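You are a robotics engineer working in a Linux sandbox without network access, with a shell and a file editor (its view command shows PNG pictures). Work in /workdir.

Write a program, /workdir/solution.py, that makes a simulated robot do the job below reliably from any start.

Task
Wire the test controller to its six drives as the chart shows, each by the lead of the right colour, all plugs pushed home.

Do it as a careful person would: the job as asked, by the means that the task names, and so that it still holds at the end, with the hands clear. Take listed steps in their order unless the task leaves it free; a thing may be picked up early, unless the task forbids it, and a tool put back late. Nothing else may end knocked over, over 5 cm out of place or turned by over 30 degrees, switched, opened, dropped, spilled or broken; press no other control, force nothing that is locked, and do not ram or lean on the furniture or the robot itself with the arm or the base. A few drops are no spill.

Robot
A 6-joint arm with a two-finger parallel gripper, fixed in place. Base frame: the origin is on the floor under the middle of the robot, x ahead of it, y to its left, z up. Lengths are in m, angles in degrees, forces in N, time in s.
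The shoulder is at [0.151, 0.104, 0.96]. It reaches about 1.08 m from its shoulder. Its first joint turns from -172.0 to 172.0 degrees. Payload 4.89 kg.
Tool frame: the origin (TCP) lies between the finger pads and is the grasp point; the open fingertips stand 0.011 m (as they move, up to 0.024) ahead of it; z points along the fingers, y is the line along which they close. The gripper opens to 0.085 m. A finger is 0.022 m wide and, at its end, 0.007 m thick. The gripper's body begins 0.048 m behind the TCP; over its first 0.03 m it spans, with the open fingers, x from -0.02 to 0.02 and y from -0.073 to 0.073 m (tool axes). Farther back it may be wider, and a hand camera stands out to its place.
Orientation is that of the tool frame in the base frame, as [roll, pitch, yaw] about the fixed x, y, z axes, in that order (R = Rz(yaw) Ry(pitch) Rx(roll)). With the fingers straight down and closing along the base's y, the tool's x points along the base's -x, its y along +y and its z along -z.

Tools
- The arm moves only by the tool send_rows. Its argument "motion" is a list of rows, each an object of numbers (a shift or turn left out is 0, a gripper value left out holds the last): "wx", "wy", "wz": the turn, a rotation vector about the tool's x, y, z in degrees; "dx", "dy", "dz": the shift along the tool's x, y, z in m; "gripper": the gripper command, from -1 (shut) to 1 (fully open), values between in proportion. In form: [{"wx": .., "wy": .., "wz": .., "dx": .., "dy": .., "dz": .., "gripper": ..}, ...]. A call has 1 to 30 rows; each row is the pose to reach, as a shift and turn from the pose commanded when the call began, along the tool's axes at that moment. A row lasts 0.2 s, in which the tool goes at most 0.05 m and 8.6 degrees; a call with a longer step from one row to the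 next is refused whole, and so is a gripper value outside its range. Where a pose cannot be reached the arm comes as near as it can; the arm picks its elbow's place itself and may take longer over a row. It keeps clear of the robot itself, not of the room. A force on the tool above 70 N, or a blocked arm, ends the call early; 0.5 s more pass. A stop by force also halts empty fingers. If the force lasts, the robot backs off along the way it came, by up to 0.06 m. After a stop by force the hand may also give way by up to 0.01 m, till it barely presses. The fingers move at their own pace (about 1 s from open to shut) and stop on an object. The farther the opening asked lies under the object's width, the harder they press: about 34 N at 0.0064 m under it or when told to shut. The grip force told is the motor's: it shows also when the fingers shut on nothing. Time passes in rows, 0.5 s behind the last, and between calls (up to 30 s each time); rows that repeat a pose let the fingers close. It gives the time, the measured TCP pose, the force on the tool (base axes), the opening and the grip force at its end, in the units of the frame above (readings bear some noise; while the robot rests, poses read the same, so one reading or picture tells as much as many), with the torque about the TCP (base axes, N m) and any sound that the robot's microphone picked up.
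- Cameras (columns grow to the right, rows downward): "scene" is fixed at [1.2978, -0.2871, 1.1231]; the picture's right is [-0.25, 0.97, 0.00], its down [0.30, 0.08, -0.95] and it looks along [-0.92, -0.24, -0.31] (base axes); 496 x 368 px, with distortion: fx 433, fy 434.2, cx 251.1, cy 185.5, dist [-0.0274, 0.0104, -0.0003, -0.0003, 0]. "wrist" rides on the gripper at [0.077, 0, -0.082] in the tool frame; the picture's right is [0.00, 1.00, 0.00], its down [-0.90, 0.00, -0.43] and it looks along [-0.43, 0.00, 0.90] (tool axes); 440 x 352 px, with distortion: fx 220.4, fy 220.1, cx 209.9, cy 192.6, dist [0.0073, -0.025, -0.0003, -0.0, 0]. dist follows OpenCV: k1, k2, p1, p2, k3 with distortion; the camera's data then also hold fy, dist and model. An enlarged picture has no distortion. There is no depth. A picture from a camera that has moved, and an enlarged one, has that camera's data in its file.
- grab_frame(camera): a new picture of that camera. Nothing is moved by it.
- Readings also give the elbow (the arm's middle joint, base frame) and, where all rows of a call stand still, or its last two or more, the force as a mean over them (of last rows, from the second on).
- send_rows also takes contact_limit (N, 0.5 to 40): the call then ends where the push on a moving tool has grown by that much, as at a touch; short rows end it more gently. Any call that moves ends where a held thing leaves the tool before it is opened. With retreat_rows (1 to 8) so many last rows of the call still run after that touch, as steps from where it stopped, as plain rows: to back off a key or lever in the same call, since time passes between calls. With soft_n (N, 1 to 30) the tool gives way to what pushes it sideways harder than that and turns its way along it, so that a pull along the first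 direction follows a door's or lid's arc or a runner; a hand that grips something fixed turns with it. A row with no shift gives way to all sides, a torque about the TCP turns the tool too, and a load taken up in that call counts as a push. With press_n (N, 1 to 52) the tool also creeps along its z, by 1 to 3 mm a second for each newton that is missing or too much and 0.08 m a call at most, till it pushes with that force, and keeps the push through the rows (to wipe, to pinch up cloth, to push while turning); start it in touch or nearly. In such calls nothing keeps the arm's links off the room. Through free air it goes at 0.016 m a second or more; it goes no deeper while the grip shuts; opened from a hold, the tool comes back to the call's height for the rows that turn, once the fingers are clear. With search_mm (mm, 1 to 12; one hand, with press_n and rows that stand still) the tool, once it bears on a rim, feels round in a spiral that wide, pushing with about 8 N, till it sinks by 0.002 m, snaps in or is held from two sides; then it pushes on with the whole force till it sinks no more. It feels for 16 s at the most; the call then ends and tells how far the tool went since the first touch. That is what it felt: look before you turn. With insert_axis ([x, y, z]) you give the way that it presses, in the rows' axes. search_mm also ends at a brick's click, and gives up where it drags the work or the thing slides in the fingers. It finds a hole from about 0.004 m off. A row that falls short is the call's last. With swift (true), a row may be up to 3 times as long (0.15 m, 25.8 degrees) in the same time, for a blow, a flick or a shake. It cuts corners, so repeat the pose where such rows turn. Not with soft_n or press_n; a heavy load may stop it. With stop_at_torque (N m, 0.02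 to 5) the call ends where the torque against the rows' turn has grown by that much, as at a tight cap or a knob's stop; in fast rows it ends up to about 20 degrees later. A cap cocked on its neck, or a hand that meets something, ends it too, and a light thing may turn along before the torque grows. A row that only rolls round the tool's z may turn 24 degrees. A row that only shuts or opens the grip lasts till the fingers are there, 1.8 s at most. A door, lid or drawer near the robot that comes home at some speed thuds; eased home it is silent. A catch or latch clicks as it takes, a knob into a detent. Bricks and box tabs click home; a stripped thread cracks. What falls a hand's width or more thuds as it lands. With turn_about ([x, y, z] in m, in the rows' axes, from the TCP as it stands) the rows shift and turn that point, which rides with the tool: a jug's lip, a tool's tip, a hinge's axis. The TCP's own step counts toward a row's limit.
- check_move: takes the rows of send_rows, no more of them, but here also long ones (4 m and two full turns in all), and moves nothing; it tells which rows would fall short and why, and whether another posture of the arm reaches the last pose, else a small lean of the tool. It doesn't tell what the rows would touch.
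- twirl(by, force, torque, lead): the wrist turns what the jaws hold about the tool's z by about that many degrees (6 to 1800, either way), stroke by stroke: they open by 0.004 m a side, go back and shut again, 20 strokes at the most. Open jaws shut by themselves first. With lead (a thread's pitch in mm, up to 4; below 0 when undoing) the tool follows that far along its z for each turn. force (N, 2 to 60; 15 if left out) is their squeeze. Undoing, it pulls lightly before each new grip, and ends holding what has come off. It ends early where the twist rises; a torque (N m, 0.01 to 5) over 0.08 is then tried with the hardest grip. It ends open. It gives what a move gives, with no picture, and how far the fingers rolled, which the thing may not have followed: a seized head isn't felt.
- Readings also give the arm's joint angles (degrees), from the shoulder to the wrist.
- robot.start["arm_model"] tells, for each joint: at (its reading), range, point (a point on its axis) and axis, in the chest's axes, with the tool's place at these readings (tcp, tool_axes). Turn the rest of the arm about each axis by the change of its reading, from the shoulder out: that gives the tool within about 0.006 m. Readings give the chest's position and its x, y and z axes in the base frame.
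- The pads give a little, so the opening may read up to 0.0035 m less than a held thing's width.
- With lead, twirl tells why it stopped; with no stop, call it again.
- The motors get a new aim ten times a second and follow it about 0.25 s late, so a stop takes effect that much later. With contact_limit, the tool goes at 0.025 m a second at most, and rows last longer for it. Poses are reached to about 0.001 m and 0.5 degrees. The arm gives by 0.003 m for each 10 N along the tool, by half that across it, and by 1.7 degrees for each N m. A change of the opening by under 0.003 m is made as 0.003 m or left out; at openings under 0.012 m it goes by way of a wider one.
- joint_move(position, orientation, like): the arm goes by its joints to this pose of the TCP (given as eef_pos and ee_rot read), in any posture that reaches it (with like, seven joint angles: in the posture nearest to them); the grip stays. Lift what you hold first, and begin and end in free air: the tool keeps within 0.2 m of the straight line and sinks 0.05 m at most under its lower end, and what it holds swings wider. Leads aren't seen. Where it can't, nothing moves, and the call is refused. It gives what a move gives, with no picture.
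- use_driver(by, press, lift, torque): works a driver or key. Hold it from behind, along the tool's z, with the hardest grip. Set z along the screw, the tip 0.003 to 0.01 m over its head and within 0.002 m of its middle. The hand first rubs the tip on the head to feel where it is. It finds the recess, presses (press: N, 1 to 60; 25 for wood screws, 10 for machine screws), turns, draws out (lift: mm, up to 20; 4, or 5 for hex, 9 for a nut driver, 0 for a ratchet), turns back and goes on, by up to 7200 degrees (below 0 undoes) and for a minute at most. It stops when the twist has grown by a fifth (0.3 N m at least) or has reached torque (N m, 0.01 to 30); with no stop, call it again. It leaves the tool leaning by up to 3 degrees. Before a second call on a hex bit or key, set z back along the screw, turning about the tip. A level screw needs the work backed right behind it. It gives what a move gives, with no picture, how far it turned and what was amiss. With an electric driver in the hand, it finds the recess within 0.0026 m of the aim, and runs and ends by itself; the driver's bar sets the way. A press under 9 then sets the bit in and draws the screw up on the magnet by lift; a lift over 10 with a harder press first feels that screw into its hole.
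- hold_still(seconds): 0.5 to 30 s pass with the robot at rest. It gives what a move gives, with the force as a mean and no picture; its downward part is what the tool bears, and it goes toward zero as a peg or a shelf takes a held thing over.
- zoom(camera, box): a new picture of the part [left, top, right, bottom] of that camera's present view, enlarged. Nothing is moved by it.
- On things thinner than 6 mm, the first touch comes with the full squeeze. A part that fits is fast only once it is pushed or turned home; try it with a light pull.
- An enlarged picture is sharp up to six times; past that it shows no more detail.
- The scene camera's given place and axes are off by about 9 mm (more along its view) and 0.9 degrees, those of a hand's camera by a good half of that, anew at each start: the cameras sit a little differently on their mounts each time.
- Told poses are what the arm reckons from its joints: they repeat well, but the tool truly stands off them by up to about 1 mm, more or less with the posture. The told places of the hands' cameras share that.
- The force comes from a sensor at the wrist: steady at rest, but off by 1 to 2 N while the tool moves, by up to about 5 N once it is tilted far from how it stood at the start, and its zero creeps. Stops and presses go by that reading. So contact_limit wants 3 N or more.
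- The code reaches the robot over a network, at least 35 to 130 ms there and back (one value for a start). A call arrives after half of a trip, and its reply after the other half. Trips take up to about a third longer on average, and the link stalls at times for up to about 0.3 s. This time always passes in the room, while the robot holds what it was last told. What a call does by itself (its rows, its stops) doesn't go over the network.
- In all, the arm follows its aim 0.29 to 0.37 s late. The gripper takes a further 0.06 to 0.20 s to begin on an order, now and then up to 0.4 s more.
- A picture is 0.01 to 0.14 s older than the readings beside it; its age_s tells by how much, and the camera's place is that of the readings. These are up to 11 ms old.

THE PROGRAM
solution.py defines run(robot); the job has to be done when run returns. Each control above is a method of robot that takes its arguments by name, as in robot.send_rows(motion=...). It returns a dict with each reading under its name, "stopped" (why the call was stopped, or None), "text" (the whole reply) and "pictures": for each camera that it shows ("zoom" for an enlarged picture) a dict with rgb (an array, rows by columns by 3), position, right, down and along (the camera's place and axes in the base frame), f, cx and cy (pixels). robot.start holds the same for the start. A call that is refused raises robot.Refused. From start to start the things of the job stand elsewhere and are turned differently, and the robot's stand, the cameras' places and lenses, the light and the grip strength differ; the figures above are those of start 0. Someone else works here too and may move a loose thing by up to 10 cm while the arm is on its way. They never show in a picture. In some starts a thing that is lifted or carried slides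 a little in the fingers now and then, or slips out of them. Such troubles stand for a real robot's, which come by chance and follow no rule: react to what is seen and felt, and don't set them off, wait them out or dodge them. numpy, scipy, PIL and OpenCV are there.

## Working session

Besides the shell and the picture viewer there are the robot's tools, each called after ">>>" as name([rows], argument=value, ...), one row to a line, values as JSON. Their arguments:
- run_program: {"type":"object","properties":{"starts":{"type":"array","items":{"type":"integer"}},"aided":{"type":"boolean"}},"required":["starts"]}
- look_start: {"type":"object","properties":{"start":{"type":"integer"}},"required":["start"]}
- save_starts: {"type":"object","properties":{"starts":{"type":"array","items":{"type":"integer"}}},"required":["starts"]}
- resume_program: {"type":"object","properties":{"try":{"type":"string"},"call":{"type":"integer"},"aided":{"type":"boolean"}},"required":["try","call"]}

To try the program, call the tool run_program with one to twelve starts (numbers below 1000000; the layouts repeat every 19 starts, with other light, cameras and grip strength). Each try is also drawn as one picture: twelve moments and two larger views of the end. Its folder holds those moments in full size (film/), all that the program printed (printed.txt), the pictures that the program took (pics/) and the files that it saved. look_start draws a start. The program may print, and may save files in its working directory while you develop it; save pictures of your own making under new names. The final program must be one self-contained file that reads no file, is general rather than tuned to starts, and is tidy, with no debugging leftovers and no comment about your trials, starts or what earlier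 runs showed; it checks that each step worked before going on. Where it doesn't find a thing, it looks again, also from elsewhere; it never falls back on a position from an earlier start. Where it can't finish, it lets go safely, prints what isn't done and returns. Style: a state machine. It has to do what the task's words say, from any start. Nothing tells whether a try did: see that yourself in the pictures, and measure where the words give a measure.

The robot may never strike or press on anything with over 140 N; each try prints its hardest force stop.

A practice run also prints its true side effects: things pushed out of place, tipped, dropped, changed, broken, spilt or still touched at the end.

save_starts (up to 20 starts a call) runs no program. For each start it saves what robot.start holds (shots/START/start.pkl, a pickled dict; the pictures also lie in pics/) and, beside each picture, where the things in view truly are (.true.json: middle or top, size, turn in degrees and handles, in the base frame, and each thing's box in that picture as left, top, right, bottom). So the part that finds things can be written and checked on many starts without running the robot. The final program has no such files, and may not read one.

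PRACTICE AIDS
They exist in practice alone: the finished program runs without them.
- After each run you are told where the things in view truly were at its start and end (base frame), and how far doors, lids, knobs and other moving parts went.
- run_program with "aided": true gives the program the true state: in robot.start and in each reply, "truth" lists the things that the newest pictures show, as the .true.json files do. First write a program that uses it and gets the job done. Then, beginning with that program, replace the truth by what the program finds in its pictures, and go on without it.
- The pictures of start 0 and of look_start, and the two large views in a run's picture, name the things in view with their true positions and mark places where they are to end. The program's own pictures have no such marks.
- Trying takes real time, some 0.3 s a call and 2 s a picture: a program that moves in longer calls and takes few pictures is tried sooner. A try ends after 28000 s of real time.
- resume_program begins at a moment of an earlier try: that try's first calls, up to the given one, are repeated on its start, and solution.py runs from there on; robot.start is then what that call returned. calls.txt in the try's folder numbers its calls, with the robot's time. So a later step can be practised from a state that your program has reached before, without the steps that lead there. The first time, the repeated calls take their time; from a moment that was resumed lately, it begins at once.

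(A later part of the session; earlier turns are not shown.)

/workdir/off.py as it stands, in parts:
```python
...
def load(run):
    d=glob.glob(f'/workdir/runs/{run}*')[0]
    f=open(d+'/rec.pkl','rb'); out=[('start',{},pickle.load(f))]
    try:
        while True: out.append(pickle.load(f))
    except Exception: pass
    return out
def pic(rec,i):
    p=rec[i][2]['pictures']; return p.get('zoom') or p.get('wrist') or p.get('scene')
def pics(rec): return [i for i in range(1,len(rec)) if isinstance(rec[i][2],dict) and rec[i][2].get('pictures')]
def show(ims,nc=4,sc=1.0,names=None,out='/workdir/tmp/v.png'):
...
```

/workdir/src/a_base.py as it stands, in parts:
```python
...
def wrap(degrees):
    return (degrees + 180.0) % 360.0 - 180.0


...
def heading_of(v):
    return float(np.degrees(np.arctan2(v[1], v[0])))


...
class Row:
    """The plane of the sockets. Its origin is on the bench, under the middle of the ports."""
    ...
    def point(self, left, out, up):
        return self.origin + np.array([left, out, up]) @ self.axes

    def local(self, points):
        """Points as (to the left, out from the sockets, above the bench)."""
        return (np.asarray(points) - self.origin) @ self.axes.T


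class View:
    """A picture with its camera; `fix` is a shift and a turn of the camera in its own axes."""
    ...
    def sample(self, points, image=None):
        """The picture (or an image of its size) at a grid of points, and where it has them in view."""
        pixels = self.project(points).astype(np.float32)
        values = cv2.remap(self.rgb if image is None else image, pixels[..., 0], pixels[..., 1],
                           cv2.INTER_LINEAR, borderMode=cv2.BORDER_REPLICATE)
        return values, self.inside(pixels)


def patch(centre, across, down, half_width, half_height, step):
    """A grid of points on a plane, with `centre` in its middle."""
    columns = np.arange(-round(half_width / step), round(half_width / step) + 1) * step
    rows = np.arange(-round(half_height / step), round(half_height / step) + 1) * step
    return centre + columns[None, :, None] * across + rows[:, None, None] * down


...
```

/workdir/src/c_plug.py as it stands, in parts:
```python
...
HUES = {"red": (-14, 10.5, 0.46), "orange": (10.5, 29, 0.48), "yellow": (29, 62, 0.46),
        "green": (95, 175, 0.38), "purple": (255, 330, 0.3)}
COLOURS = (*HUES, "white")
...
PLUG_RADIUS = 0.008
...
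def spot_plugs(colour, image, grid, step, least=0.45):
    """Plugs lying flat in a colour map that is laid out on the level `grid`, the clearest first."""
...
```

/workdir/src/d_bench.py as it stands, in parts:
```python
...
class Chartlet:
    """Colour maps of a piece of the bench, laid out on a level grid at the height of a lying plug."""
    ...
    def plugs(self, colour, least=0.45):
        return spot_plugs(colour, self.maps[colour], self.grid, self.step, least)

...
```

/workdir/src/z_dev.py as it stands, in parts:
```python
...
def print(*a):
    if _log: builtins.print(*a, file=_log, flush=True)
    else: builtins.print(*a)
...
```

```bash
cd /workdir && cat src/d_bench.py src/f_job.py src/z_dev.py off.py
```

```text
# ------------------------------------------------------------------------ the bench's top

@dataclass
class Socket:
    name: str
    place: np.ndarray
    colour: str = ""        # of the lead that belongs in it
    filled: bool = False

    def seated_plug(self, row):
        return Plug(self.colour, self.place - PLUG_SHOULDER * row.inward, row.inward)


def near_plug(points, plug, margin, eye=None):
    """Which of the points lie over a plug, as seen from `eye` or from straight above."""
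    ends = np.array([plug.along(PLUG_REAR), plug.along(PLUG_TIP)])
    if eye is not None:
        ends = eye + (ends - eye) * ((points[..., 2].mean() - eye[2]) / (ends[:, 2:] - eye[2]))
    length = np.linalg.norm((ends[1] - ends[0])[:2])
    direction = (ends[1] - ends[0])[:2] / length
    offsets = (points - ends[0])[..., :2]
    along = PLUG_REAR + (offsets @ direction) * (PLUG_TIP - PLUG_REAR) / length
    aside = np.abs(offsets @ [-direction[1], direction[0]])
    radius = np.maximum(plug_radius(along - margin), plug_radius(along + margin))
    return (along > PLUG_REAR - margin) & (along < PLUG_TIP + margin) & (aside < radius + margin)


class Chartlet:
    """Colour maps of a piece of the bench, laid out on a level grid at the height of a lying plug."""

    def __init__(self, views, grid, step, row, seated, bench):
        self.views, self.grid, self.step = views, grid, step
        self.maps = {colour: np.zeros(grid.shape[:2], np.float32) for colour in COLOURS}
        self.view_maps = []
        best = np.zeros(grid.shape[:2])
        in_front = row.local(grid)[..., 1] > 0.004
        for view in views:
            own_bench = bench_colour(view.rgb)
            maps = colour_maps(view.rgb, bench if own_bench is None else own_bench)
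            self.view_maps.append(maps)
            pixels = view.project(grid)
            margin = np.minimum(pixels, np.array(view.rgb.shape[1::-1]) - 1 - pixels).min(axis=-1)
            use = in_front & (margin > best)
            best = np.where(use, margin, best)
            shown = np.ones(grid.shape[:2], bool)
            for plug in seated:
                shown &= ~near_plug(grid, plug, 0.003, view.place)
            for colour in COLOURS:
                self.maps[colour][use] = (view.sample(grid, maps[colour])[0] * shown)[use]
        self.seen = best > 0

    def plugs(self, colour, least=0.45):
        return spot_plugs(colour, self.maps[colour], self.grid, self.step, least)

    def at(self, points, image):
        """Values of an image on the grid at points of the bench."""
        across, down = self.grid[0, 1] - self.grid[0, 0], self.grid[1, 0] - self.grid[0, 0]
        offsets = np.asarray(points) - self.grid[0, 0]
        cells = np.array([offsets @ down, offsets @ across]) / self.step ** 2
        return ndimage.map_coordinates(np.float32(image), cells, order=1)

    def shows(self, plug):
        """How much of a plug's barrel shows its colour, in the view that shows it best."""
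        points = patch(plug.centre, plug.axis, unit(np.cross(UP, plug.axis)), 0.008, 0.004, 0.001)
        shares = [np.mean(np.prod(view.sample(points, maps[plug.colour]), axis=0))
                  for view, maps in zip(self.views, self.view_maps)]
        return float(max(shares))


@dataclass
class Grasp:
    cost: float
    axes: np.ndarray
    opening: float
    entry: float            # where along the plug the fingers come down
    hold: float             # where along the plug they shut
    back_out: float         # how far to draw the plug back from under a cord before lifting it


def hand_points(opening):
    """Points on the hand's outside, in the tool's axes."""
    half = opening / 2
    slices = [(FINGER_TIP, 0.011, half + 0.007), (0.012, 0.011, half + 0.013), (0.0, 0.011, half + 0.014),
              (-0.015, 0.012, half + 0.017), (-0.03, 0.014, half + 0.03), (-0.048, 0.02, 0.062),
              (-0.078, 0.022, 0.068), (-0.09, 0.04, 0.04), (-0.14, 0.04, 0.04)]
    points = [(x * depth, y * width, z) for z, depth, width in slices for x in (-1, 0, 1) for y in (-1, -0.6, 0.6, 1)]
    camera = [(0.077 + x, y, -0.082 + z) for x in (-0.02, 0.03) for y in (-0.025, 0.025) for z in (-0.02, 0.012)]
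    return np.array(points + camera)


def hand_clearance(place, axes, opening, row, seated):
    """The least distance of the hand from the row of boxes and, seen from above, from seated plugs."""
    points = row.local(place + hand_points(opening) @ axes.T)
    left, out, up = points.T
    clearance = np.maximum.reduce([out, up - BOX_HEIGHT - 0.004, np.abs(left) - 0.415]).min()
    for plug in seated:
        aside = np.abs(left - row.local(plug.centre)[0]) - PLUG_RADIUS
        behind = out - (PLUG_SHOULDER - PLUG_REAR)
        clearance = min(clearance, np.maximum.reduce([aside, behind, up - PORT_HEIGHT - PLUG_RADIUS]).min())
    return clearance


def grasp_place(point, axes, opening, row, floor=0.0015, deepest=0.0075):
    """The TCP's place with the fingertips round `point`, as deep as the bench allows."""
    corners = np.array([(x * FINGER_HALF_WIDTH, y * (opening / 2 + FINGER_THICKNESS), 0)
                        for x in (-1, 1) for y in (-1, 1)]) @ axes.T
    room = (point[2] + corners[:, 2].min() - row.origin[2] - floor) / -axes[2, 2]
    return point + (min(room, deepest) - FINGER_TIP) * axes[:, 2]


def grasp_axes(arm, plug, row, seated):
    """Ways to hold the hand over a plug within reach and clear of the boxes, with their cost."""
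    heading = heading_of(plug.axis)
    slope = float(np.clip(np.degrees(np.arcsin(plug.axis[2])), -25, 25))
    slope = slope if abs(slope) > 8 else 0.0
    leans = [(abs(pitch) * (1 if pitch > 0 else 3) + 2.5 * abs(roll) + 2 * abs(spin), spin, pitch, roll)
             for spin in (0, -8, 8) for pitch in (0, 6, 12, 18, 24, 30, -6, -12) for roll in range(-24, 25, 6)]
    for cost, spin, pitch, roll in sorted(leans):
        axes = hand_axes(heading + spin, slope + pitch, roll)
        place = grasp_place(plug.centre, axes, 0.024, row)
        if hand_clearance(place, axes, 0.024, row, seated) > 0.002 and arm.reaches(place, axes) \
                and arm.reaches(place - 0.06 * axes[:, 2], axes):
            return axes, cost / 60
    return None, np.inf


def plan_grasp(arm, plug, chartlet, others, row, seated):
    """The least troublesome way to take a plug, or None.

    A cord that lies over the plug is swept aside: the open fingers come down beside it and slide along.
    """
    axes, lean_cost = grasp_axes(arm, plug, row, seated)
    if axes is None:
        return None
    step = 0.001
    ahead = level(heading_of(plug.axis))
    grid = patch(plug.centre, ahead, np.cross(UP, ahead), 0.06, 0.03, step)
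    along, aside = np.meshgrid(np.arange(-60, 61) * step, np.abs(np.arange(-30, 31)) * step)
    radius = plug_radius(along)
    own = (aside < radius + 0.0025) & (along < PLUG_TIP + 0.003) | near_plug(grid, plug, 0.003)
    low, high = np.zeros(own.shape, bool), np.zeros(own.shape, bool)
    for colour in COLOURS:
        cord = chartlet.at(grid, chartlet.maps[colour]) > 0.5
        if colour == plug.colour:
            low |= cord & ~own
            continue
        on_top = cord & (aside < radius - 0.001) & (along > PLUG_REAR)
        if colour == "white":
            cord = cv2.morphologyEx(np.uint8(cord), cv2.MORPH_OPEN, disc(1)) > 0
            on_top &= cord & (along < BARREL_FRONT - 0.002)
            cord &= ~own | on_top
        hanging = [np.linalg.norm((grid - other.along(PLUG_REAR))[..., :2], axis=-1) < 0.075
                   for other in seated if other.colour == colour]
        low |= cord
        high |= cord & (on_top.sum() > 12 or np.any(hanging, axis=0))
    solid = np.any([near_plug(grid, other, 0.0005) for other in others] + [np.zeros(own.shape, bool)], axis=0)
    covering = high & (aside < 0.012)
    grasps = []
    for opening in (0.027, 0.022):
        between = aside < opening / 2
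        fingers = ~between & (aside < opening / 2 + 0.011)
        for hold in (0.0, -0.004, -0.008):
            for entry in hold + np.arange(-36, 49, 4) * step:
                landing = np.abs(along - entry) < 0.0125
                swept = (along > min(entry, hold) - 0.0125) & (along < max(entry, hold) + 0.0125)
                in_front = along[covering & (along > entry) & (along < PLUG_TIP + 0.004)]
                cost = (lean_cost + 0.2 * (opening < 0.025) + 50 * abs(hold) + 22 * abs(entry - hold)
                        + min(np.sum(high & between & landing) / 12, 4) + np.sum(high & fingers & landing) / 200
                        + np.sum(low & (between | fingers) & swept) / 400
                        + np.sum(solid & (between | fingers) & swept) / 15)
                back_out = PLUG_TIP + 0.008 - max(in_front.min(), hold + 0.011) if len(in_front) else 0.0
                grasps.append(Grasp(cost, axes, opening, entry, hold, back_out))
    for grasp in sorted(grasps, key=lambda grasp: grasp.cost):
        place = grasp_place(plug.along(grasp.entry), axes, grasp.opening, row)
        if hand_clearance(place, axes, grasp.opening, row, seated) > 0.002 and arm.reaches(place, axes):
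            return grasp
    return None


# --------------------------------------------------------------------------------------- job

CARRY_HEIGHT = 0.095        # of a held plug over the bench
STANDOFF = 0.017            # of its tip from the socket while it is lined up
PIN_LENGTH = PLUG_TIP - PLUG_SHOULDER


class Job:
    """A state machine: each state is a method that does one step, checks it and returns the next state."""

    def __init__(self, robot):
        self.robot = robot
        self.arm = Arm(robot)
        self.row = None
        self.sockets = []
        self.bench = None
        self.loose = []
        self.plug = self.socket = self.grasp = self.held = None
        self.picks = 0
        self.failures = {colour: 0 for colour in COLOURS}

    def run(self):
        state = self.find_controller
        while state is not None:
            print("state", state.__name__)
            try:
                state = state()
            except (Trouble, self.robot.Refused) as trouble:
                print(f"{state.__name__}: {trouble}")
                state = self.recover

    # Helpers

    @property
    def seated(self):
        return [socket.seated_plug(self.row) for socket in self.sockets if socket.filled]

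    def face_row(self, left, spin, pitch, distance, height):
        """Put the camera at a distance from a point of the row, facing it."""
        heading = self.row.heading + spin
        camera = self.row.point(left, 0, height) - distance * level(heading)
        place, axes = self.arm.camera_pose(camera, hand_axes(heading, pitch))
        self.arm.move((place, self.arm.lean_to_reach(place, axes)))

    def held_plug(self):
        centre, axis = self.held
        return Plug(self.plug.colour, self.arm.place + self.arm.axes @ centre, self.arm.axes @ axis)

    def check_grip(self):
        if not 0.0125 < self.arm.gap < 0.0178:
            raise Trouble(f"the fingers don't hold the plug alone (opening {self.arm.gap})")

    def pose_for_plug(self, centre, heading, also_back=0.0):
        """A pose of the hand that holds the plug level at `centre`, rolled no more than the reach needs."""
        held_centre, held_axis = self.held
        side = unit(np.cross(held_axis, [0, 0, 1.0]))
        in_hand = np.column_stack([-held_axis, side, np.cross(-held_axis, side)])
        for roll in sorted(range(-44, 45, 4), key=abs):
            axes = hand_axes(heading, 0, roll) @ in_hand.T
            place = centre - axes @ held_centre
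            if all(self.arm.reaches(place + ahead * level(heading), axes) for ahead in {0.0, also_back}):
                return place, axes
        raise Trouble("a pose of the plug is out of reach")

    # States

    def find_controller(self):
        arm = self.arm
        hint = busy_point(View(self.robot.start["pictures"]["scene"]))
        first = arm.azimuth(arm.place if hint is None else hint)
        for swing in (0, -25, 25, -55, 55, -90, 90, -125, 125):
            azimuth = first + swing
            if abs(azimuth) > 150:
                continue
            self.swing_to(azimuth)
            for row in controller_guesses(arm.look(), arm.pivots[0])[:2]:
                self.row = row
                self.face_row(0, 0, 15, 0.19, 0.24)
                view = arm.look()
                pixels = find_ports(view, row)
                if pixels is not None:
                    self.sightings = [(view, np.arange(6), pixels)]
                    self.row, _, error = fit_row(self.sightings, row)
                    if error < 0.5:
                        return self.calibrate
        self.row = None
        return None

    def swing_to(self, azimuth):
        """Go round the robot, high above everything, and look down and outward."""
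        arm = self.arm
        now = arm.azimuth(arm.place)
        goals = []
        for angle in np.linspace(now, azimuth, int(abs(azimuth - now) / 30) + 2)[1:]:
            place = arm.pivots[0] + 0.5 * level(angle)
            goals.append((np.r_[place[:2], USUAL_BENCH_HEIGHT + 0.48], hand_axes(angle)))
        arm.move(*goals, opening=FULL_OPENING)

    def calibrate(self):
        for look in ((0, 35, 35, 0.2, 0.15), (0, -35, 35, 0.2, 0.15), (0, 0, 0, 0.14, 0.21)):
            self.face_row(*look)
            view = self.arm.look()
            found = [find_socket(view, self.row.point(left, 0, PORT_HEIGHT), self.row, 0.013) for left in PORT_OFFSETS]
            ports = [index for index, place in enumerate(found) if place is not None]
            if len(ports) >= 3:
                self.sightings.append((view, np.array(ports), view.project([found[index] for index in ports])))
                self.row, self.arm.fix, error = fit_row(self.sightings, self.row)
        if len(self.sightings) < 4 or error > 0.4:
            raise Trouble("the looks at the ports don't agree")
        print(self.row, self.arm.fix, error)
        self.bench = bench_colour(view.rgb)
        self.sockets = [Socket(name, self.row.point(left, 0, PORT_HEIGHT)) for name, left in zip("ABCDEF", PORT_OFFSETS)]
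        for socket, colour, left in zip(self.sockets[:6], ("red", "orange", "green", "purple", "yellow", "white"),
                                        (0.37, -0.2, 0.285, -0.285, 0.2, -0.37)):
            socket.colour = colour
            self.sockets.append(Socket("drive " + colour, self.row.point(left, 0, PORT_HEIGHT), colour))
        return self.survey

    def survey(self):
        arm, row = self.arm, self.row
        self.face_row(0, 0, -12, 0.19, 0.52)
        views = [arm.look(row.point(left, 0.165, 0), 1.8) for left in (0.215, -0.215)]
        grid = patch(row.point(0, 0.2, PLUG_RADIUS), row.left, row.inward, 0.5, 0.2, 0.001)
        self.overview = Chartlet(views, grid, 0.001, row, self.seated, self.bench)
        for socket in self.sockets:
            if socket.filled:
                print("  seated", socket.name, round(self.overview.shows(socket.seated_plug(row)), 2))
        self.loose = []
        for colour in COLOURS:
            wanted = sum(socket.colour == colour and not socket.filled for socket in self.sockets)
            self.loose += self.overview.plugs(colour)[:wanted] if wanted else []
        for plug in self.loose:
            print("  loose", plug.colour, row.local(plug.centre), round(wrap(heading_of(plug.axis) - row.heading)), round(plug.score, 2))
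        return self.choose

    def choose(self):
        row = self.row
        if all(socket.filled for socket in self.sockets) or self.picks >= 24:
            return None
        options = []
        for plug in self.loose:
            others = [other for other in self.loose if other is not plug]
            grasp = plan_grasp(self.arm, plug, self.overview, others, row, self.seated)
            if grasp is None:
                continue
            ends = [socket for socket in self.sockets if socket.colour == plug.colour]
            ends.sort(key=lambda socket: -row.local(socket.place)[0])
            cost = min(grasp.cost, 4) + 1.5 * self.failures[plug.colour]
            if any(socket.filled for socket in ends):
                socket = next(socket for socket in ends if not socket.filled)
                cost -= 3
            else:
                mate = next((other for other in others if other.colour == plug.colour), plug)
                socket = ends[0] if (plug.centre - mate.centre) @ row.left >= 0 else ends[1]
                drag = np.linalg.norm(mate.along(PLUG_REAR) - socket.seated_plug(row).along(PLUG_REAR)) - 0.25
                span = [row.local(end.place)[0] for end in ends]
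                covered = sum(span[1] < row.local(other.centre)[0] < span[0] for other in others if other is not mate)
                cost += 5 * max(drag, 0) + 0.3 * covered
            options.append((cost, plug, socket))
        if not options:
            return None
        cost, self.plug, self.socket = min(options, key=lambda option: option[0])
        self.picks += 1
        print("  chose", self.plug.colour, row.local(self.plug.centre), "->", self.socket.name, round(cost, 2))
        return self.inspect

    def inspect(self):
        """Look at the chosen plug from right above, and plan the grasp."""
        arm, row, plug = self.arm, self.row, self.plug
        axes, _ = grasp_axes(arm, plug, row, self.seated)
        place, _ = arm.camera_pose(plug.centre - 0.195 * axes[:, 2], axes)
        for back in (0, 0.02, 0.04, 0.06, 0.08):
            if arm.reaches(place + back * axes[:, 0], axes):
                break
        arm.move((place + back * axes[:, 0], axes), opening=0.027)
        self.top_view = arm.look(plug.centre, 2.4)
        grid = patch(plug.centre, row.left, row.inward, 0.08, 0.08, 0.001)
        chartlet = Chartlet([self.top_view], grid, 0.001, row, self.seated, self.bench)
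        nearby = [other for colour in COLOURS for other in chartlet.plugs(colour, 0.4)]
        alike = [other for other in nearby if other.colour == plug.colour]
        if not alike:
            raise Trouble("the plug is no longer there")
        found = min(alike, key=lambda other: np.linalg.norm(other.centre - plug.centre))
        self.plug = fit_plug([self.top_view], found, hand_axes(heading_of(found.axis)),
                             np.array([0.004, 0.004, 0.003, 0.01, 0.1, 0.15]))
        others = [other for other in nearby if other is not found]
        self.grasp = plan_grasp(arm, self.plug, chartlet, others, row, self.seated)
        print("  plug", row.local(self.plug.centre), self.plug.axis, round(self.plug.score, 2), round(found.score, 2))
        if self.grasp is None:
            raise Trouble("no way to take the plug")
        print("  grasp", {k: np.round(v, 3) for k, v in vars(self.grasp).items() if k != "axes"}, self.grasp.axes[:, 2])
        return self.take_plug

    def take_plug(self):
        arm, row, grasp = self.arm, self.row, self.grasp
        axes, down = grasp.axes, grasp.axes[:, 2]
        hover = grasp_place(self.plug.along(grasp.entry), axes, grasp.opening, row) - 0.05 * down
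        arm.move((hover - 0.035 * down if arm.reaches(hover - 0.035 * down, axes) else hover, axes), (hover, axes), opening=grasp.opening)
        view = arm.look(self.plug.along(0.005), 3)
        plug = fit_plug([self.top_view, view], self.plug, axes, np.array([0.003, 0.003, 0.004, 0.01, 0.15, 0.1]))
        check = fit_plug([view], plug, axes, np.full(6, 0.001), (0.001, 0.0006))
        print("  plug", row.local(plug.centre), plug.axis, round(plug.score, 2), round(check.score, 2))
        if check.score < 0.3:
            raise Trouble("the plug has moved")
        self.plug = plug
        entry = grasp_place(plug.along(grasp.entry), axes, grasp.opening, row)
        hold = grasp_place(plug.along(grasp.hold), axes, grasp.opening, row)
        arm.move((entry - 0.02 * down, axes), step=0.015)
        if abs(grasp.entry - grasp.hold) > 0.001:
            if arm.feel(entry - 0.004 * down, 5, axes=axes) or arm.feel(hold - 0.004 * down, 6, axes=axes):
                print("  met something while sweeping")
        if arm.feel(hold + 0.001 * down, 4, axes=axes):
            print("  touch", (arm.place - hold) @ down)
            if (hold - arm.place) @ down > 0.005:
                raise Trouble("the fingers land on something")
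            arm.follow([(arm.place - 0.001 * down, axes)])
        arm.grip(0)
        self.check_grip()
        centre = (plug.centre - arm.place) @ arm.axes * [1, 0, 1]
        self.held = centre, unit(plug.axis @ arm.axes * [1, 0, 1])
        return self.carry

    def carry(self):
        arm, row, socket = self.arm, self.row, self.socket
        plug = self.held_plug()
        goals = []
        place = arm.place
        if self.grasp.back_out:
            place = place - self.grasp.back_out * level(heading_of(plug.axis)) + 0.004 * UP
            goals.append((place, arm.axes))
        anchors = [other.along(PLUG_REAR) for other in self.seated if other.colour == plug.colour]
        if anchors:
            away = (plug.along(PLUG_REAR) - anchors[0]) * [1, 1, 0]
            place = place - unit(away) * np.clip(np.linalg.norm(away) - 0.27, 0, 0.04)
        place = place + (row.origin[2] + CARRY_HEIGHT - plug.centre[2]) * UP
        goals.append((place, arm.lean_to_reach(place, arm.axes)))
        arm.move(*goals, step=0.02)
        self.check_grip()
        self.measure_held(arm.look(self.held_plug().along(0.005), 3.4))
        ready = socket.place - (PLUG_TIP + STANDOFF) * row.inward
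        above = ready + (CARRY_HEIGHT - PORT_HEIGHT) * UP
        arm.move(self.pose_for_plug(above - 0.04 * row.inward, row.heading), step=0.03)
        self.check_grip()
        arm.move(self.pose_for_plug(above, row.heading), self.pose_for_plug(ready, row.heading, 0.035), step=0.015)
        self.check_grip()
        return self.line_up

    def measure_held(self, view):
        arm = self.arm
        plug = fit_plug([view], self.held_plug(), arm.axes, np.array([0.004, 0.001, 0.004, 0.01, 0.2, 0.015]))
        before = self.held
        self.held = (plug.centre - arm.place) @ arm.axes, plug.axis @ arm.axes
        print("  held", self.held, round(plug.score, 2), "was", before)
        return plug

    def line_up(self):
        arm, row, socket = self.arm, self.row, self.socket
        for _ in range(4):
            view = arm.look(self.held_plug().along(0.015), 3.1)
            plug = self.measure_held(view)
            hole = find_socket(view, socket.place, row, 0.004)
            print("  hole", None if hole is None else row.axes @ (hole - socket.place))
            self.hole = socket.place if hole is None else hole
            miss = row.axes @ (self.hole - STANDOFF * row.inward - plug.along(PLUG_TIP))
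            tilt = np.degrees(np.arccos(plug.axis @ row.inward))
            print("  miss", miss, tilt)
            if np.linalg.norm(miss) < 0.003 and tilt < 4:
                return self.push_home
            arm.move(self.pose_for_plug(self.hole - (PLUG_TIP + STANDOFF) * row.inward, row.heading, 0.035), step=0.01)
            self.check_grip()
        raise Trouble("the plug can't be lined up")

    def depth(self):
        return (self.held_plug().along(PLUG_TIP) - self.hole) @ self.row.inward

    def push_home(self):
        arm, row = self.arm, self.row
        place, axes = self.pose_for_plug(self.hole - (PLUG_TIP + 0.004) * row.inward, row.heading, 0.02)
        arm.move((place, axes), step=0.007)
        miss = row.axes @ (self.hole - self.held_plug().along(PLUG_TIP))
        print("  miss", miss)
        arm.sounds.clear()
        arm.feel(place + (0.004 + PIN_LENGTH + 0.008) * row.inward, 8, step=0.002, axes=axes)
        print("  depth", self.depth())
        if self.depth() < 0.004:
            arm.rows([{}] * 3, press_n=20, search_mm=4, insert_axis=list(map(float, row.inward @ arm.axes)))
            print("  searched, depth", self.depth())
        if self.depth() < 0.004:
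            raise Trouble("the plug didn't enter")
        for limit in (18, 30):
            arm.feel(arm.place + 0.014 * row.inward, limit, step=0.002)
            print("  depth", self.depth())
            if arm.heard("snap"):
                self.socket.filled = True
                return self.let_go
        raise Trouble("the plug didn't snap home")

    def let_go(self):
        arm = self.arm
        arm.grip(0.026)
        self.held = None
        place = arm.place - 0.07 * arm.axes[:, 2]
        arm.move((place, arm.lean_to_reach(place, arm.axes)), step=0.025)
        return self.survey

    def recover(self):
        arm = self.arm
        if self.plug is None:
            return None
        self.failures[self.plug.colour] += 1
        if self.held is not None and arm.gap > 0.008:
            if self.row.local(self.held_plug().centre)[1] < 0.07:
                arm.move((arm.place - 0.02 * self.row.inward, arm.axes), (arm.place - 0.06 * self.row.inward, arm.axes), step=0.01)
            arm.feel(np.r_[arm.place[:2], self.row.origin[2] + FINGER_TIP + 0.004], 4)
        arm.grip(0.03)
        self.held = None
        place = np.r_[arm.place[:2], max(arm.place[2], self.row.origin[2] + 0.13)]
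        arm.move((place, arm.lean_to_reach(place, arm.axes)), step=0.025)
        return self.survey


def run(robot):
    job = Job(robot)
    job.run()
    print("filled", sum(socket.filled for socket in job.sockets), "picks", job.picks, "t", job.arm.reply["t"])


# dev harness
import pickle, time, traceback, builtins
_log = open('log.txt', 'w') if __name__ != 'offline' else None
def print(*a):
    if _log: builtins.print(*a, file=_log, flush=True)
    else: builtins.print(*a)
np.set_printoptions(precision=4, suppress=True, linewidth=200)
class _Rec:
    def __init__(s, robot):
        s._r = robot; s.start = robot.start; s.Refused = robot.Refused; s._n = 0
        s._f = open('rec.pkl', 'wb'); pickle.dump(dict(robot.start), s._f)
    def __getattr__(s, name):
        fn = getattr(s._r, name)
        def call(**kw):
            s._n += 1
            try:
                r = fn(**kw)
            except s.Refused as e:
                print('   #%d %s REFUSED %s' % (s._n, name, e)); pickle.dump((name, kw, str(e)), s._f); raise
            pickle.dump((name, kw, dict(r)), s._f); s._f.flush()
            if 'eef_pos' in r:
                extra = [l for l in r['text'].split('\n') if l.startswith(('heard', 'the tool went'))]
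                print('   #%d t=%.1f %s n=%d %s p=%s r=%s F=%s gap=%s %s %s' % (s._n, r['t'], name[:4], len(kw.get('motion', [])), {k: v for k, v in kw.items() if k not in ('motion', 'insert_axis')} or '', r['eef_pos'], r['ee_rot'], r.get('mean force', r['ft_force']), r['finger_gap'], (r['stopped'] or '')[:70], extra or ''))
            else:
                print('   #%d %s' % (s._n, name))
            return r
        return call
_run = run
def run(robot):
    t0 = time.time()
    try:
        _run(_Rec(robot))
    except Exception:
        print(traceback.format_exc()); builtins.print(traceback.format_exc()[-600:])
    _log.close()
    builtins.print('real', int(time.time() - t0), 's;', open('log.txt').read().strip().split('\n')[-1][:300])
import pickle, glob, os, sys

SRC=sorted(f for f in glob.glob('/workdir/src/[a-s]_*.py'))
for _f in SRC: exec(compile(open(_f).read(),_f,'exec'))
np.set_printoptions(precision=4,suppress=True,linewidth=200)
def load(run):
    d=glob.glob(f'/workdir/runs/{run}*')[0]
    f=open(d+'/rec.pkl','rb'); out=[('start',{},pickle.load(f))]
    try:
        while True: out.append(pickle.load(f))
    except Exception: pass
    return out
def pic(rec,i):
    p=rec[i][2]['pictures']; return p.get('zoom') or p.get('wrist') or p.get('scene')
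def pics(rec): return [i for i in range(1,len(rec)) if isinstance(rec[i][2],dict) and rec[i][2].get('pictures')]
def show(ims,nc=4,sc=1.0,names=None,out='/workdir/tmp/v.png'):
    H=int(ims[0].shape[0]*sc); W=int(ims[0].shape[1]*sc); o=[]
    for k,i in enumerate(ims):
        if i.ndim==2: i=np.dstack([i]*3)
        i=cv2.resize(np.ascontiguousarray(np.clip(i,0,255).astype(np.uint8)[:,:,::-1]),(W,H),interpolation=cv2.INTER_CUBIC if sc>=1 else cv2.INTER_AREA)
        if names: cv2.putText(i,str(names[k]),(4,14),0,0.5,(0,0,255),1)
        o.append(i)
    while len(o)%nc: o.append(np.zeros_like(o[0]))
    cv2.imwrite(out,np.vstack([np.hstack(o[i:i+nc]) for i in range(0,len(o),nc)]))
import json
def truth(layout):
    th={}
    for c in ['scene','wrist']:
        for t in json.load(open(f'/workdir/shots/{layout%19}/pics/000_{c}.true.json'))['things']:
            if 'plug' in t['name']: th[tuple(t['centre'])]=t
    return list(th.values())
def draw(view,plug,im=None,sc=1,col=(0,255,255)):
    if im is None: im=cv2.resize(view.rgb,None,fx=sc,fy=sc,interpolation=cv2.INTER_CUBIC)
    P,N=plug_outline(plug.centre,plug.axis,view.place)
    for u in (view.project(P)+0.5)*sc-0.5: cv2.circle(im,(int(round(u[0])),int(round(u[1]))),1,col,-1)
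    return im
```

```bash
cd /workdir && cat t1.py && cat build.sh && ls runs && ls runs/008_start22 && nproc
```

```text
from off import *
import time
for run,s in [('008_start22',22),('008_start26',26),('008_start27',27),('008_start32',32),('008_start35',35)]:
    r=load(run); P=pics(r)
    l=[x for x in open(glob.glob(f'runs/{run}/log.txt')[0]) if x.startswith('ROW')][0].replace('[',' ').replace(']',' ').split()[1:]
    l=list(map(float,l)); row=Row(np.array(l[:3])+[0,0,.004],l[3]); fix=np.array(l[4:10])
    views=[View(pic(r,i),fix) for i in P[-2:]]
    t=time.time()
    grid = patch(row.point(0, 0.2, PLUG_RADIUS), row.left, row.inward, 0.5, 0.2, 0.001)
    ch=Chartlet(views,grid,0.001,row,[],np.array([120,140,150.]))
    T=truth(s); out=[]
    al=[]
    for c in COLOURS:
        for p in ch.plugs(c,0.3):
            al.append(p)
            tt=[t_ for t_ in T if c in t_['name']]
            if tt:
                t_=min(tt,key=lambda t_:np.linalg.norm(np.array(t_['centre'])-p.centre))
                out.append('%s %.2f d%.1f a%d'%(c[:2],p.score,1000*np.linalg.norm(p.along(.005)-t_['centre']),wrap(heading_of(p.axis)-t_['yaw']-90)))
            else: out.append('%s %.2f h%d'%(c[:2],p.score,wrap(heading_of(p.axis)-row.heading)))
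    print(run,round(time.time()-t,2),out)
    class R: start=r[0][2]
    a=Arm(R); a.note(r[P[-2]-1][2]); t=time.time()
    gs=[plan_grasp(a,p,ch,[o for o in al if o is not p],row,[]) for p in al]
    print('   ',round(time.time()-t,2),[g and (round(g.cost,2),round(float(np.degrees(np.arccos(-g.axes[2,2]))))) for g in gs])
cd /workdir; cat src/[a-s]_*.py src/z_dev.py > solution.py; python3 -m py_compile solution.py && wc -l solution.py
002_start1
003_start0
004_start0
005_start0
006_start0
007_start101
007_start102
007_start103
007_start104
007_start105
007_start106
007_start107
007_start108
008_start22
008_start26
008_start27
008_start32
008_start33
008_start35
calls.txt
film
film.png
log.txt
pics
printed.txt
rec.pkl
solution.py
2
```

View /workdir/start0/pics/000_scene.png

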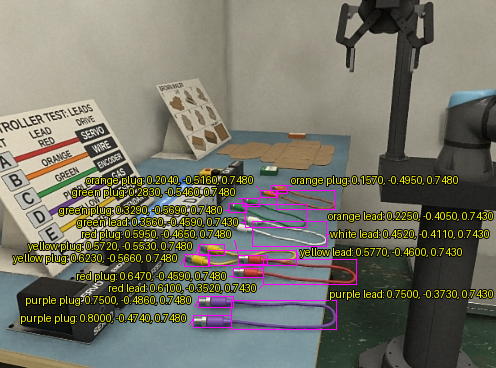

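```bash
cd /workdir && cat > t2.py <<'E'
from off import *
ims=[]
def setup(run):
    r=load(run); P=pics(r)
    l=[x for x in open(glob.glob(f'runs/{run}/log.txt')[0]) if x.startswith('ROW')][0].replace('[',' ').replace(']',' ').split()[1:]
    l=list(map(float,l)); row=Row(np.array(l[:3])+[0,0,.004],l[3]); fix=np.array(l[4:10])
    return r,P,row,fix
if __name__=='__main__':
  for run,s in [('008_start22',22),('008_start27',27),('008_start35',35)]:
    r,P,row,fix=setup(run)
    views=[View(pic(r,i),fix) for i in P[-2:]]
    grid = patch(row.point(0, 0.2, PLUG_RADIUS), -row.left, -row.inward, 0.5, 0.2, 0.001)
    ch=Chartlet(views,grid,0.001,row,[],np.array([120,140,150.]))
    a,sa=views[0].sample(grid); b,sb=views[1].sample(grid)
    rgb=np.where((np.arange(grid.shape[1])<500)[None,:,None],a,b)
    m=np.zeros(rgb.shape)
    for c,col in zip(COLOURS,[(255,0,0),(255,128,0),(255,255,0),(0,255,0),(200,0,255),(255,255,255)]): m+=ch.maps[c][...,None]*np.array(col)
    ims+=[rgb[:330],m[:330]]
  show(ims,2,0.8)
E
python3 t2.py
```

```text
(no output)
```

View /workdir/tmp/v.png

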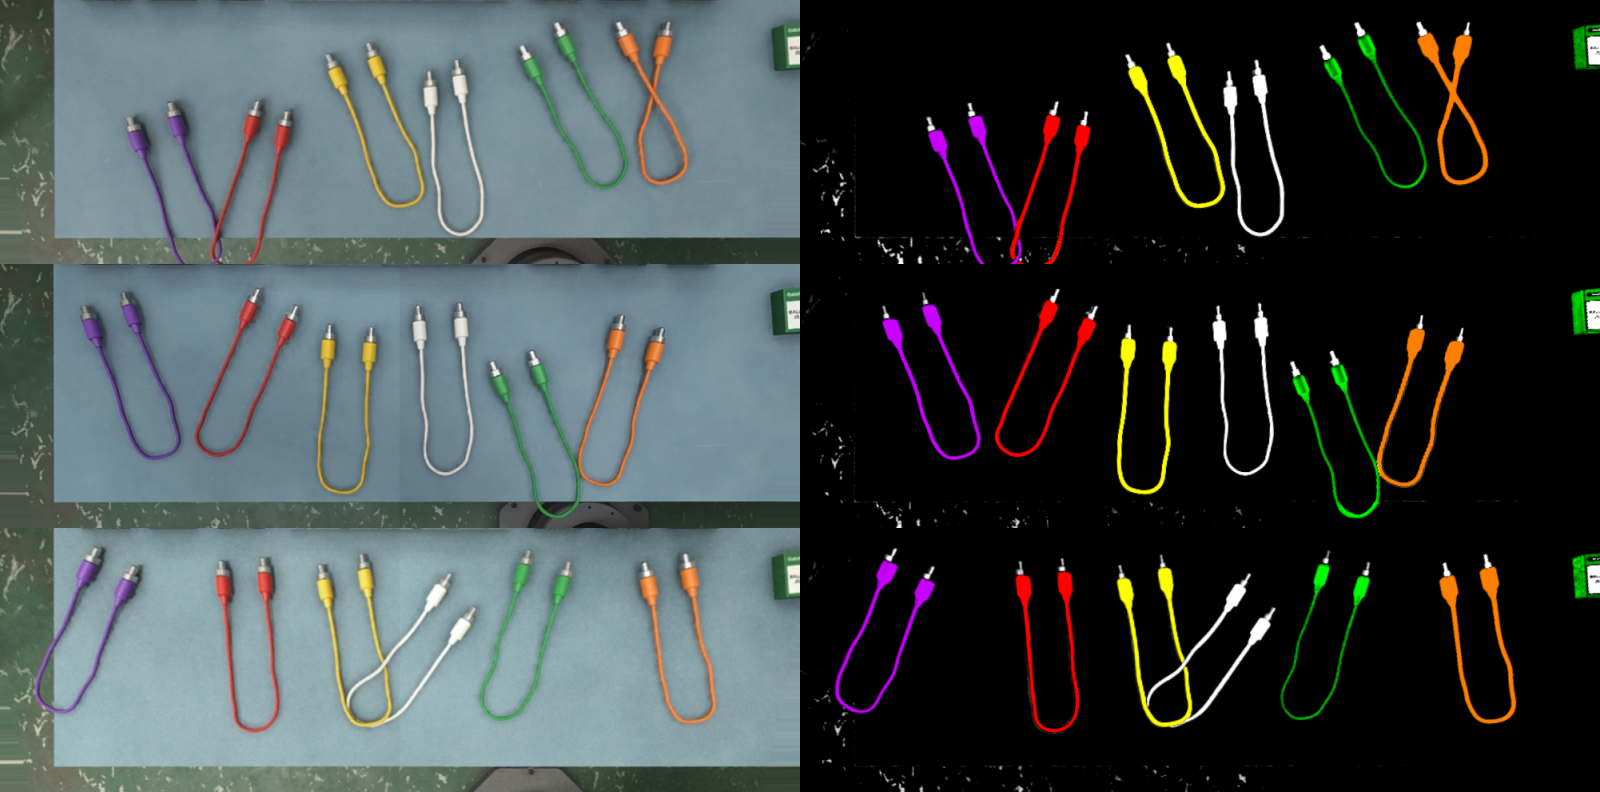

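```bash
cd /workdir && sed -i 's/"green": (95, 175, 0.38)/"green": (85, 178, 0.27)/' src/c_plug.py && cat > t3.py <<'E'
from t2 import *
for run,s in [('008_start22',22),('008_start26',26),('008_start27',27),('008_start32',32),('008_start35',35)]:
    r,P,row,fix=setup(run)
    views=[View(pic(r,i),fix) for i in P[-2:]]
    grid = patch(row.point(0, 0.2, PLUG_RADIUS), row.left, row.inward, 0.5, 0.2, 0.001)
    ch=Chartlet(views,grid,0.001,row,[],np.array([120,140,150.]))
    print(run,[ '%s %.2f (%d,%d) h%d'%(c[:2],p.score,*(1000*row.local(p.centre)[:2]),wrap(heading_of(p.axis)-row.heading)) for c in COLOURS for p in ch.plugs(c,0.3)])
E
python3 t3.py
```

```text
008_start22 ['re 0.99 (148,169) h-10', 're 0.97 (184,157) h-20', 're 0.50 (226,272) h-10', 'or 0.97 (-328,58) h-10', 'or 0.94 (-286,55) h19', 'or 0.71 (-319,118) h179', 'or 0.58 (-299,169) h159', 'or 0.56 (-356,185) h-150', 'or 0.55 (-355,206) h179', 'or 0.54 (-306,211) h-170', 'ye 1.00 (28,82) h19', 'ye 0.99 (76,95) h19', 'ye 0.52 (14,128) h-170', 'ye 0.52 (25,242) h-160', 'ye 0.52 (-18,187) h9', 'ye 0.52 (53,145) h9', 'ye 0.51 (-28,235) h-170', 'gr 0.98 (-166,85) h29', 'gr 0.97 (-208,56) h29', 'gr 0.83 (-477,74) h-170', 'gr 0.78 (-475,47) h0', 'gr 0.49 (-223,95) h-170', 'pu 0.98 (279,157) h19', 'pu 0.98 (328,175) h19', 'wh 0.99 (-75,106) h9', 'wh 0.97 (-39,120) h0', 'wh 0.83 (-493,55) h0', 'wh 0.34 (379,323) h-130', 'wh 0.34 (-161,75) h-150', 'wh 0.32 (-283,46) h-150', 'wh 0.32 (-205,46) h-150']
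008_start26 ['re 0.98 (70,194) h-9', 're 0.97 (119,181) h-9', 'or 0.99 (-278,162) h20', 'or 0.97 (-327,145) h20', 'or 0.78 (-322,305) h50', 'or 0.73 (-370,309) h-59', 'or 0.56 (-348,218) h-169', 'or 0.55 (-345,186) h-149', 'or 0.54 (-367,250) h-149', 'or 0.53 (-294,197) h-149', 'ye 1.00 (3,72) h0', 'ye 0.99 (55,73) h0', 'ye 0.53 (57,212) h20', 'ye 0.52 (52,231) h-169', 'ye 0.51 (-2,228) h-179', 'ye 0.50 (58,164) h170', 'gr 0.98 (-206,119) h10', 'gr 0.97 (-154,125) h10', 'gr 0.86 (-476,73) h-179', 'gr 0.83 (-476,48) h0', 'gr 0.47 (-191,298) h110', 'pu 0.97 (317,71) h0', 'pu 0.96 (370,68) h0', 'wh 0.99 (-85,101) h0', 'wh 0.98 (-33,97) h0', 'wh 0.88 (-493,57) h0', 'wh 0.54 (-71,260) h160', 'wh 0.51 (-21,257) h-179', 'wh 0.38 (-276,149) h-159', 'wh 0.37 (-326,133) h-159', 'wh 0.35 (381,325) h-129', 'wh 0.30 (-208,107) h-169']
008_start27 ['re 0.99 (189,59) h-20', 're 0.98 (142,80) h-20', 'or 0.98 (-319,109) h-20', 'or 0.98 (-270,94) h-10', 'or 0.55 (-299,157) h149', 'or 0.53 (-224,236) h159', 'or 0.53 (-265,121) h-180', 'or 0.52 (-274,263) h159', 'or 0.48 (-226,253) h-180', 'ye 0.99 (90,105) h0', 'ye 0.99 (38,109) h0', 'ye 0.51 (47,269) h169', 'ye 0.49 (96,267) h-170', 'gr 0.99 (-174,136) h19', 'gr 0.99 (-127,151) h19', 'gr 0.81 (-476,75) h-180', 'gr 0.76 (-474,48) h0', 'gr 0.63 (-489,37) h-80', 'gr 0.52 (-178,303) h59', 'gr 0.52 (-219,297) h169', 'pu 0.99 (335,62) h19', 'pu 0.99 (384,80) h19', 'wh 0.96 (-77,78) h0', 'wh 0.95 (-26,83) h0', 'wh 0.81 (-493,58) h0', 'wh 0.30 (-171,128) h-160']
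008_start32 ['re 0.99 (225,112) h0', 're 0.99 (173,111) h0', 're 0.46 (203,292) h120', 'or 0.97 (-316,107) h10', 'or 0.94 (-366,95) h10', 'or 0.57 (-396,253) h-179', 'or 0.56 (-394,210) h0', 'or 0.55 (-341,252) h-169', 'or 0.54 (-328,162) h-159', 'or 0.53 (-330,216) h-179', 'ye 1.00 (25,80) h20', 'ye 0.99 (75,94) h20', 'ye 0.50 (30,243) h-159', 'ye 0.50 (55,145) h-149', 'ye 0.49 (-20,239) h-179', 'gr 0.98 (-122,184) h-9', 'gr 0.96 (-50,177) h0', 'gr 0.83 (-476,74) h-179', 'gr 0.79 (-475,46) h0', 'gr 0.65 (-113,306) h-19', 'gr 0.65 (-94,344) h150', 'gr 0.61 (-49,336) h-179', 'gr 0.60 (-488,37) h-79', 'gr 0.56 (-55,306) h-19', 'pu 0.98 (291,199) h10', 'pu 0.98 (251,196) h20', 'pu 0.51 (227,274) h-169', 'wh 0.98 (-89,65) h0', 'wh 0.97 (-139,71) h0', 'wh 0.87 (-492,54) h0', 'wh 0.57 (-129,161) h170', 'wh 0.48 (-73,228) h-179', 'wh 0.31 (-364,84) h-169', 'wh 0.31 (-316,95) h-159']
008_start35 ['re 0.98 (220,72) h0', 're 0.97 (168,67) h0', 'or 0.97 (-312,74) h9', 'or 0.95 (-362,62) h9', 'or 0.56 (-374,108) h-160', 'or 0.55 (-388,173) h0', 'or 0.54 (-390,221) h179', 'or 0.52 (-335,220) h-170', 'ye 0.99 (43,62) h9', 'ye 0.99 (92,76) h9', 'ye 0.52 (63,232) h-160', 'ye 0.50 (14,225) h179', 'gr 0.99 (-203,72) h-20', 'gr 0.98 (-153,56) h-20', 'gr 0.83 (-476,74) h179', 'gr 0.78 (-475,47) h0', 'pu 0.94 (345,76) h-20', 'pu 0.90 (391,54) h-29', 'wh 0.99 (-45,82) h-29', 'wh 0.98 (-75,124) h-29', 'wh 0.80 (-493,57) h0', 'wh 0.55 (-35,103) h159', 'wh 0.53 (-21,206) h150', 'wh 0.51 (-52,154) h140', 'wh 0.50 (-15,131) h150']
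```

```bash
cd /workdir && python3 - <<'E'
import re
p='src/d_bench.py'; s=open(p).read()
s=s.replace("class Chartlet:","class BenchMap:").replace("chartlet","bench_map")
s=s.replace("""    def plugs(self, colour, least=0.45):
        return spot_plugs(colour, self.maps[colour], self.grid, self.step, least)
""","""    def plugs(self, colour, least=0.6):
        \"\"\"What looks like a plug of a colour, the likeliest first; beyond the row's ends it is less likely.\"\"\"
        plugs = spot_plugs(colour, self.maps[colour], self.grid, self.step, least)
        for plug in plugs:
            plug.score -= 0.3 * (abs(self.row.local(plug.centre)[0]) > 0.45)
        return sorted((plug for plug in plugs if plug.score > least), key=lambda plug: -plug.score)
""")
s=s.replace("self.views, self.grid, self.step = views, grid, step","self.views, self.grid, self.step, self.row = views, grid, step, row")
open(p,'w').write(s)
p='src/f_job.py'; s=open(p).read()
s=s.replace("Chartlet","BenchMap").replace("chartlet","bench_map").replace("bench_map.plugs(colour, 0.4)","bench_map.plugs(colour)")
open(p,'w').write(s)
E
sed -i 's/Chartlet/BenchMap/' t*.py; bash build.sh
```

```text
1188 solution.py
```

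>>> run_program(starts=[0,3])

```text
start 0: the program ran to its end; ended at 545 s after 348 calls; force stops 0; side effects: none; picture: runs/009_start0/film.png
truly, at the start (base frame, m): red lead middle [0.61, -0.352, 0.743]; red plug middle [0.647, -0.459, 0.748], turned -174.0 degrees; red plug middle [0.595, -0.465, 0.748], turned -174.0 degrees; green lead middle [0.356, -0.459, 0.743]; green plug middle [0.329, -0.569, 0.748], turned 153.0 degrees; green plug middle [0.283, -0.546, 0.748], turned 153.0 degrees; yellow lead middle [0.577, -0.46, 0.743]; yellow plug middle [0.623, -0.566, 0.748], turned 166.0 degrees; yellow plug middle [0.572, -0.553, 0.748], turned 166.0 degrees; orange lead middle [0.225, -0.405, 0.743]; orange plug middle [0.204, -0.516, 0.748], turned 156.0 degrees; orange plug middle [0.157, -0.495, 0.748], turned 156.0 degrees; purple lead middle [0.75, -0.373, 0.743]; purple plug middle [0.8, -0.474, 0.748], turned -167.0 degrees; purple plug middle [0.75, -0.486, 0.748], turned -167.0 degrees; white lead middle [0.452, -0.411, 0.743]
truly, at the end (base frame, m): red lead middle [0.722, -0.52, 0.759]; red plug middle [0.85, -0.604, 0.775], turned 180.0 degrees; red plug middle [0.593, -0.605, 0.776], turned 180.0 degrees; green lead middle [0.452, -0.496, 0.755]; green plug middle [0.388, -0.584, 0.748], turned 148.0 degrees; green plug middle [0.502, -0.605, 0.775], turned -179.0 degrees; yellow lead middle [0.541, -0.531, 0.76]; yellow plug middle [0.68, -0.605, 0.776], turned -180.0 degrees; yellow plug middle [0.413, -0.605, 0.776], turned 179.0 degrees; orange lead middle [0.415, -0.551, 0.774]; orange plug middle [0.547, -0.605, 0.777], turned -179.0 degrees; orange plug middle [0.281, -0.605, 0.776], turned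 178.0 degrees; purple lead middle [0.323, -0.551, 0.767]; purple plug middle [0.456, -0.605, 0.776], turned -177.0 degrees; purple plug middle [0.195, -0.605, 0.776], turned 0.0 degrees; white lead middle [0.488, -0.426, 0.743]
real 834 s; filled 9 picks 24 t 544.9

start 3: the program ran to its end; ended at 462 s after 338 calls; force stops 0; side effects: none; picture: runs/009_start3/film.png
truly, at the start (base frame, m): red lead middle [0.625, -0.354, 0.744]; red plug middle [0.615, -0.467, 0.748], turned 165.0 degrees; red plug middle [0.576, -0.455, 0.748], turned 168.0 degrees; green lead middle [0.193, -0.455, 0.743]; green plug middle [0.266, -0.538, 0.748], turned -153.0 degrees; green plug middle [0.223, -0.567, 0.748], turned -155.0 degrees; yellow lead middle [0.445, -0.43, 0.743]; yellow plug middle [0.51, -0.526, 0.748], turned -156.0 degrees; yellow plug middle [0.461, -0.54, 0.748], turned -159.0 degrees; orange lead middle [0.108, -0.462, 0.748]; orange plug middle [0.146, -0.567, 0.748], turned 25.0 degrees; orange plug middle [0.101, -0.565, 0.748], turned -11.0 degrees; purple lead middle [0.7, -0.352, 0.744]; purple plug middle [0.76, -0.448, 0.748], turned -160.0 degrees; purple plug middle [0.71, -0.466, 0.748], turned -163.0 degrees; white lead middle [0.358, -0.401, 0.743]
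truly, at the end (base frame, m): red lead middle [0.413, -0.486, 0.769]; red plug middle [0.38, -0.327, 0.748], turned -47.0 degrees; red plug middle [0.54, -0.599, 0.775], turned -174.0 degrees; green lead middle [0.583, -0.563, 0.768]; green plug middle [0.714, -0.604, 0.776], turned 4.0 degrees; green plug middle [0.453, -0.605, 0.776], turned 179.0 degrees; yellow lead middle [0.458, -0.516, 0.753]; yellow plug middle [0.576, -0.615, 0.748], turned -139.0 degrees; yellow plug middle [0.363, -0.604, 0.777], turned 180.0 degrees; orange lead middle [0.368, -0.53, 0.765]; orange plug middle [0.497, -0.605, 0.776], turned 1.0 degrees; orange plug middle [0.231, -0.605, 0.775], turned -3.0 degrees; purple lead middle [0.287, -0.536, 0.761]; purple plug middle [0.407, -0.603, 0.776], turned -178.0 degrees; purple plug middle [0.145, -0.605, 0.776], turned 0.0 degrees; white lead middle [0.36, -0.409, 0.743]
real 750 s; filled 9 picks 24 t 462.2
```

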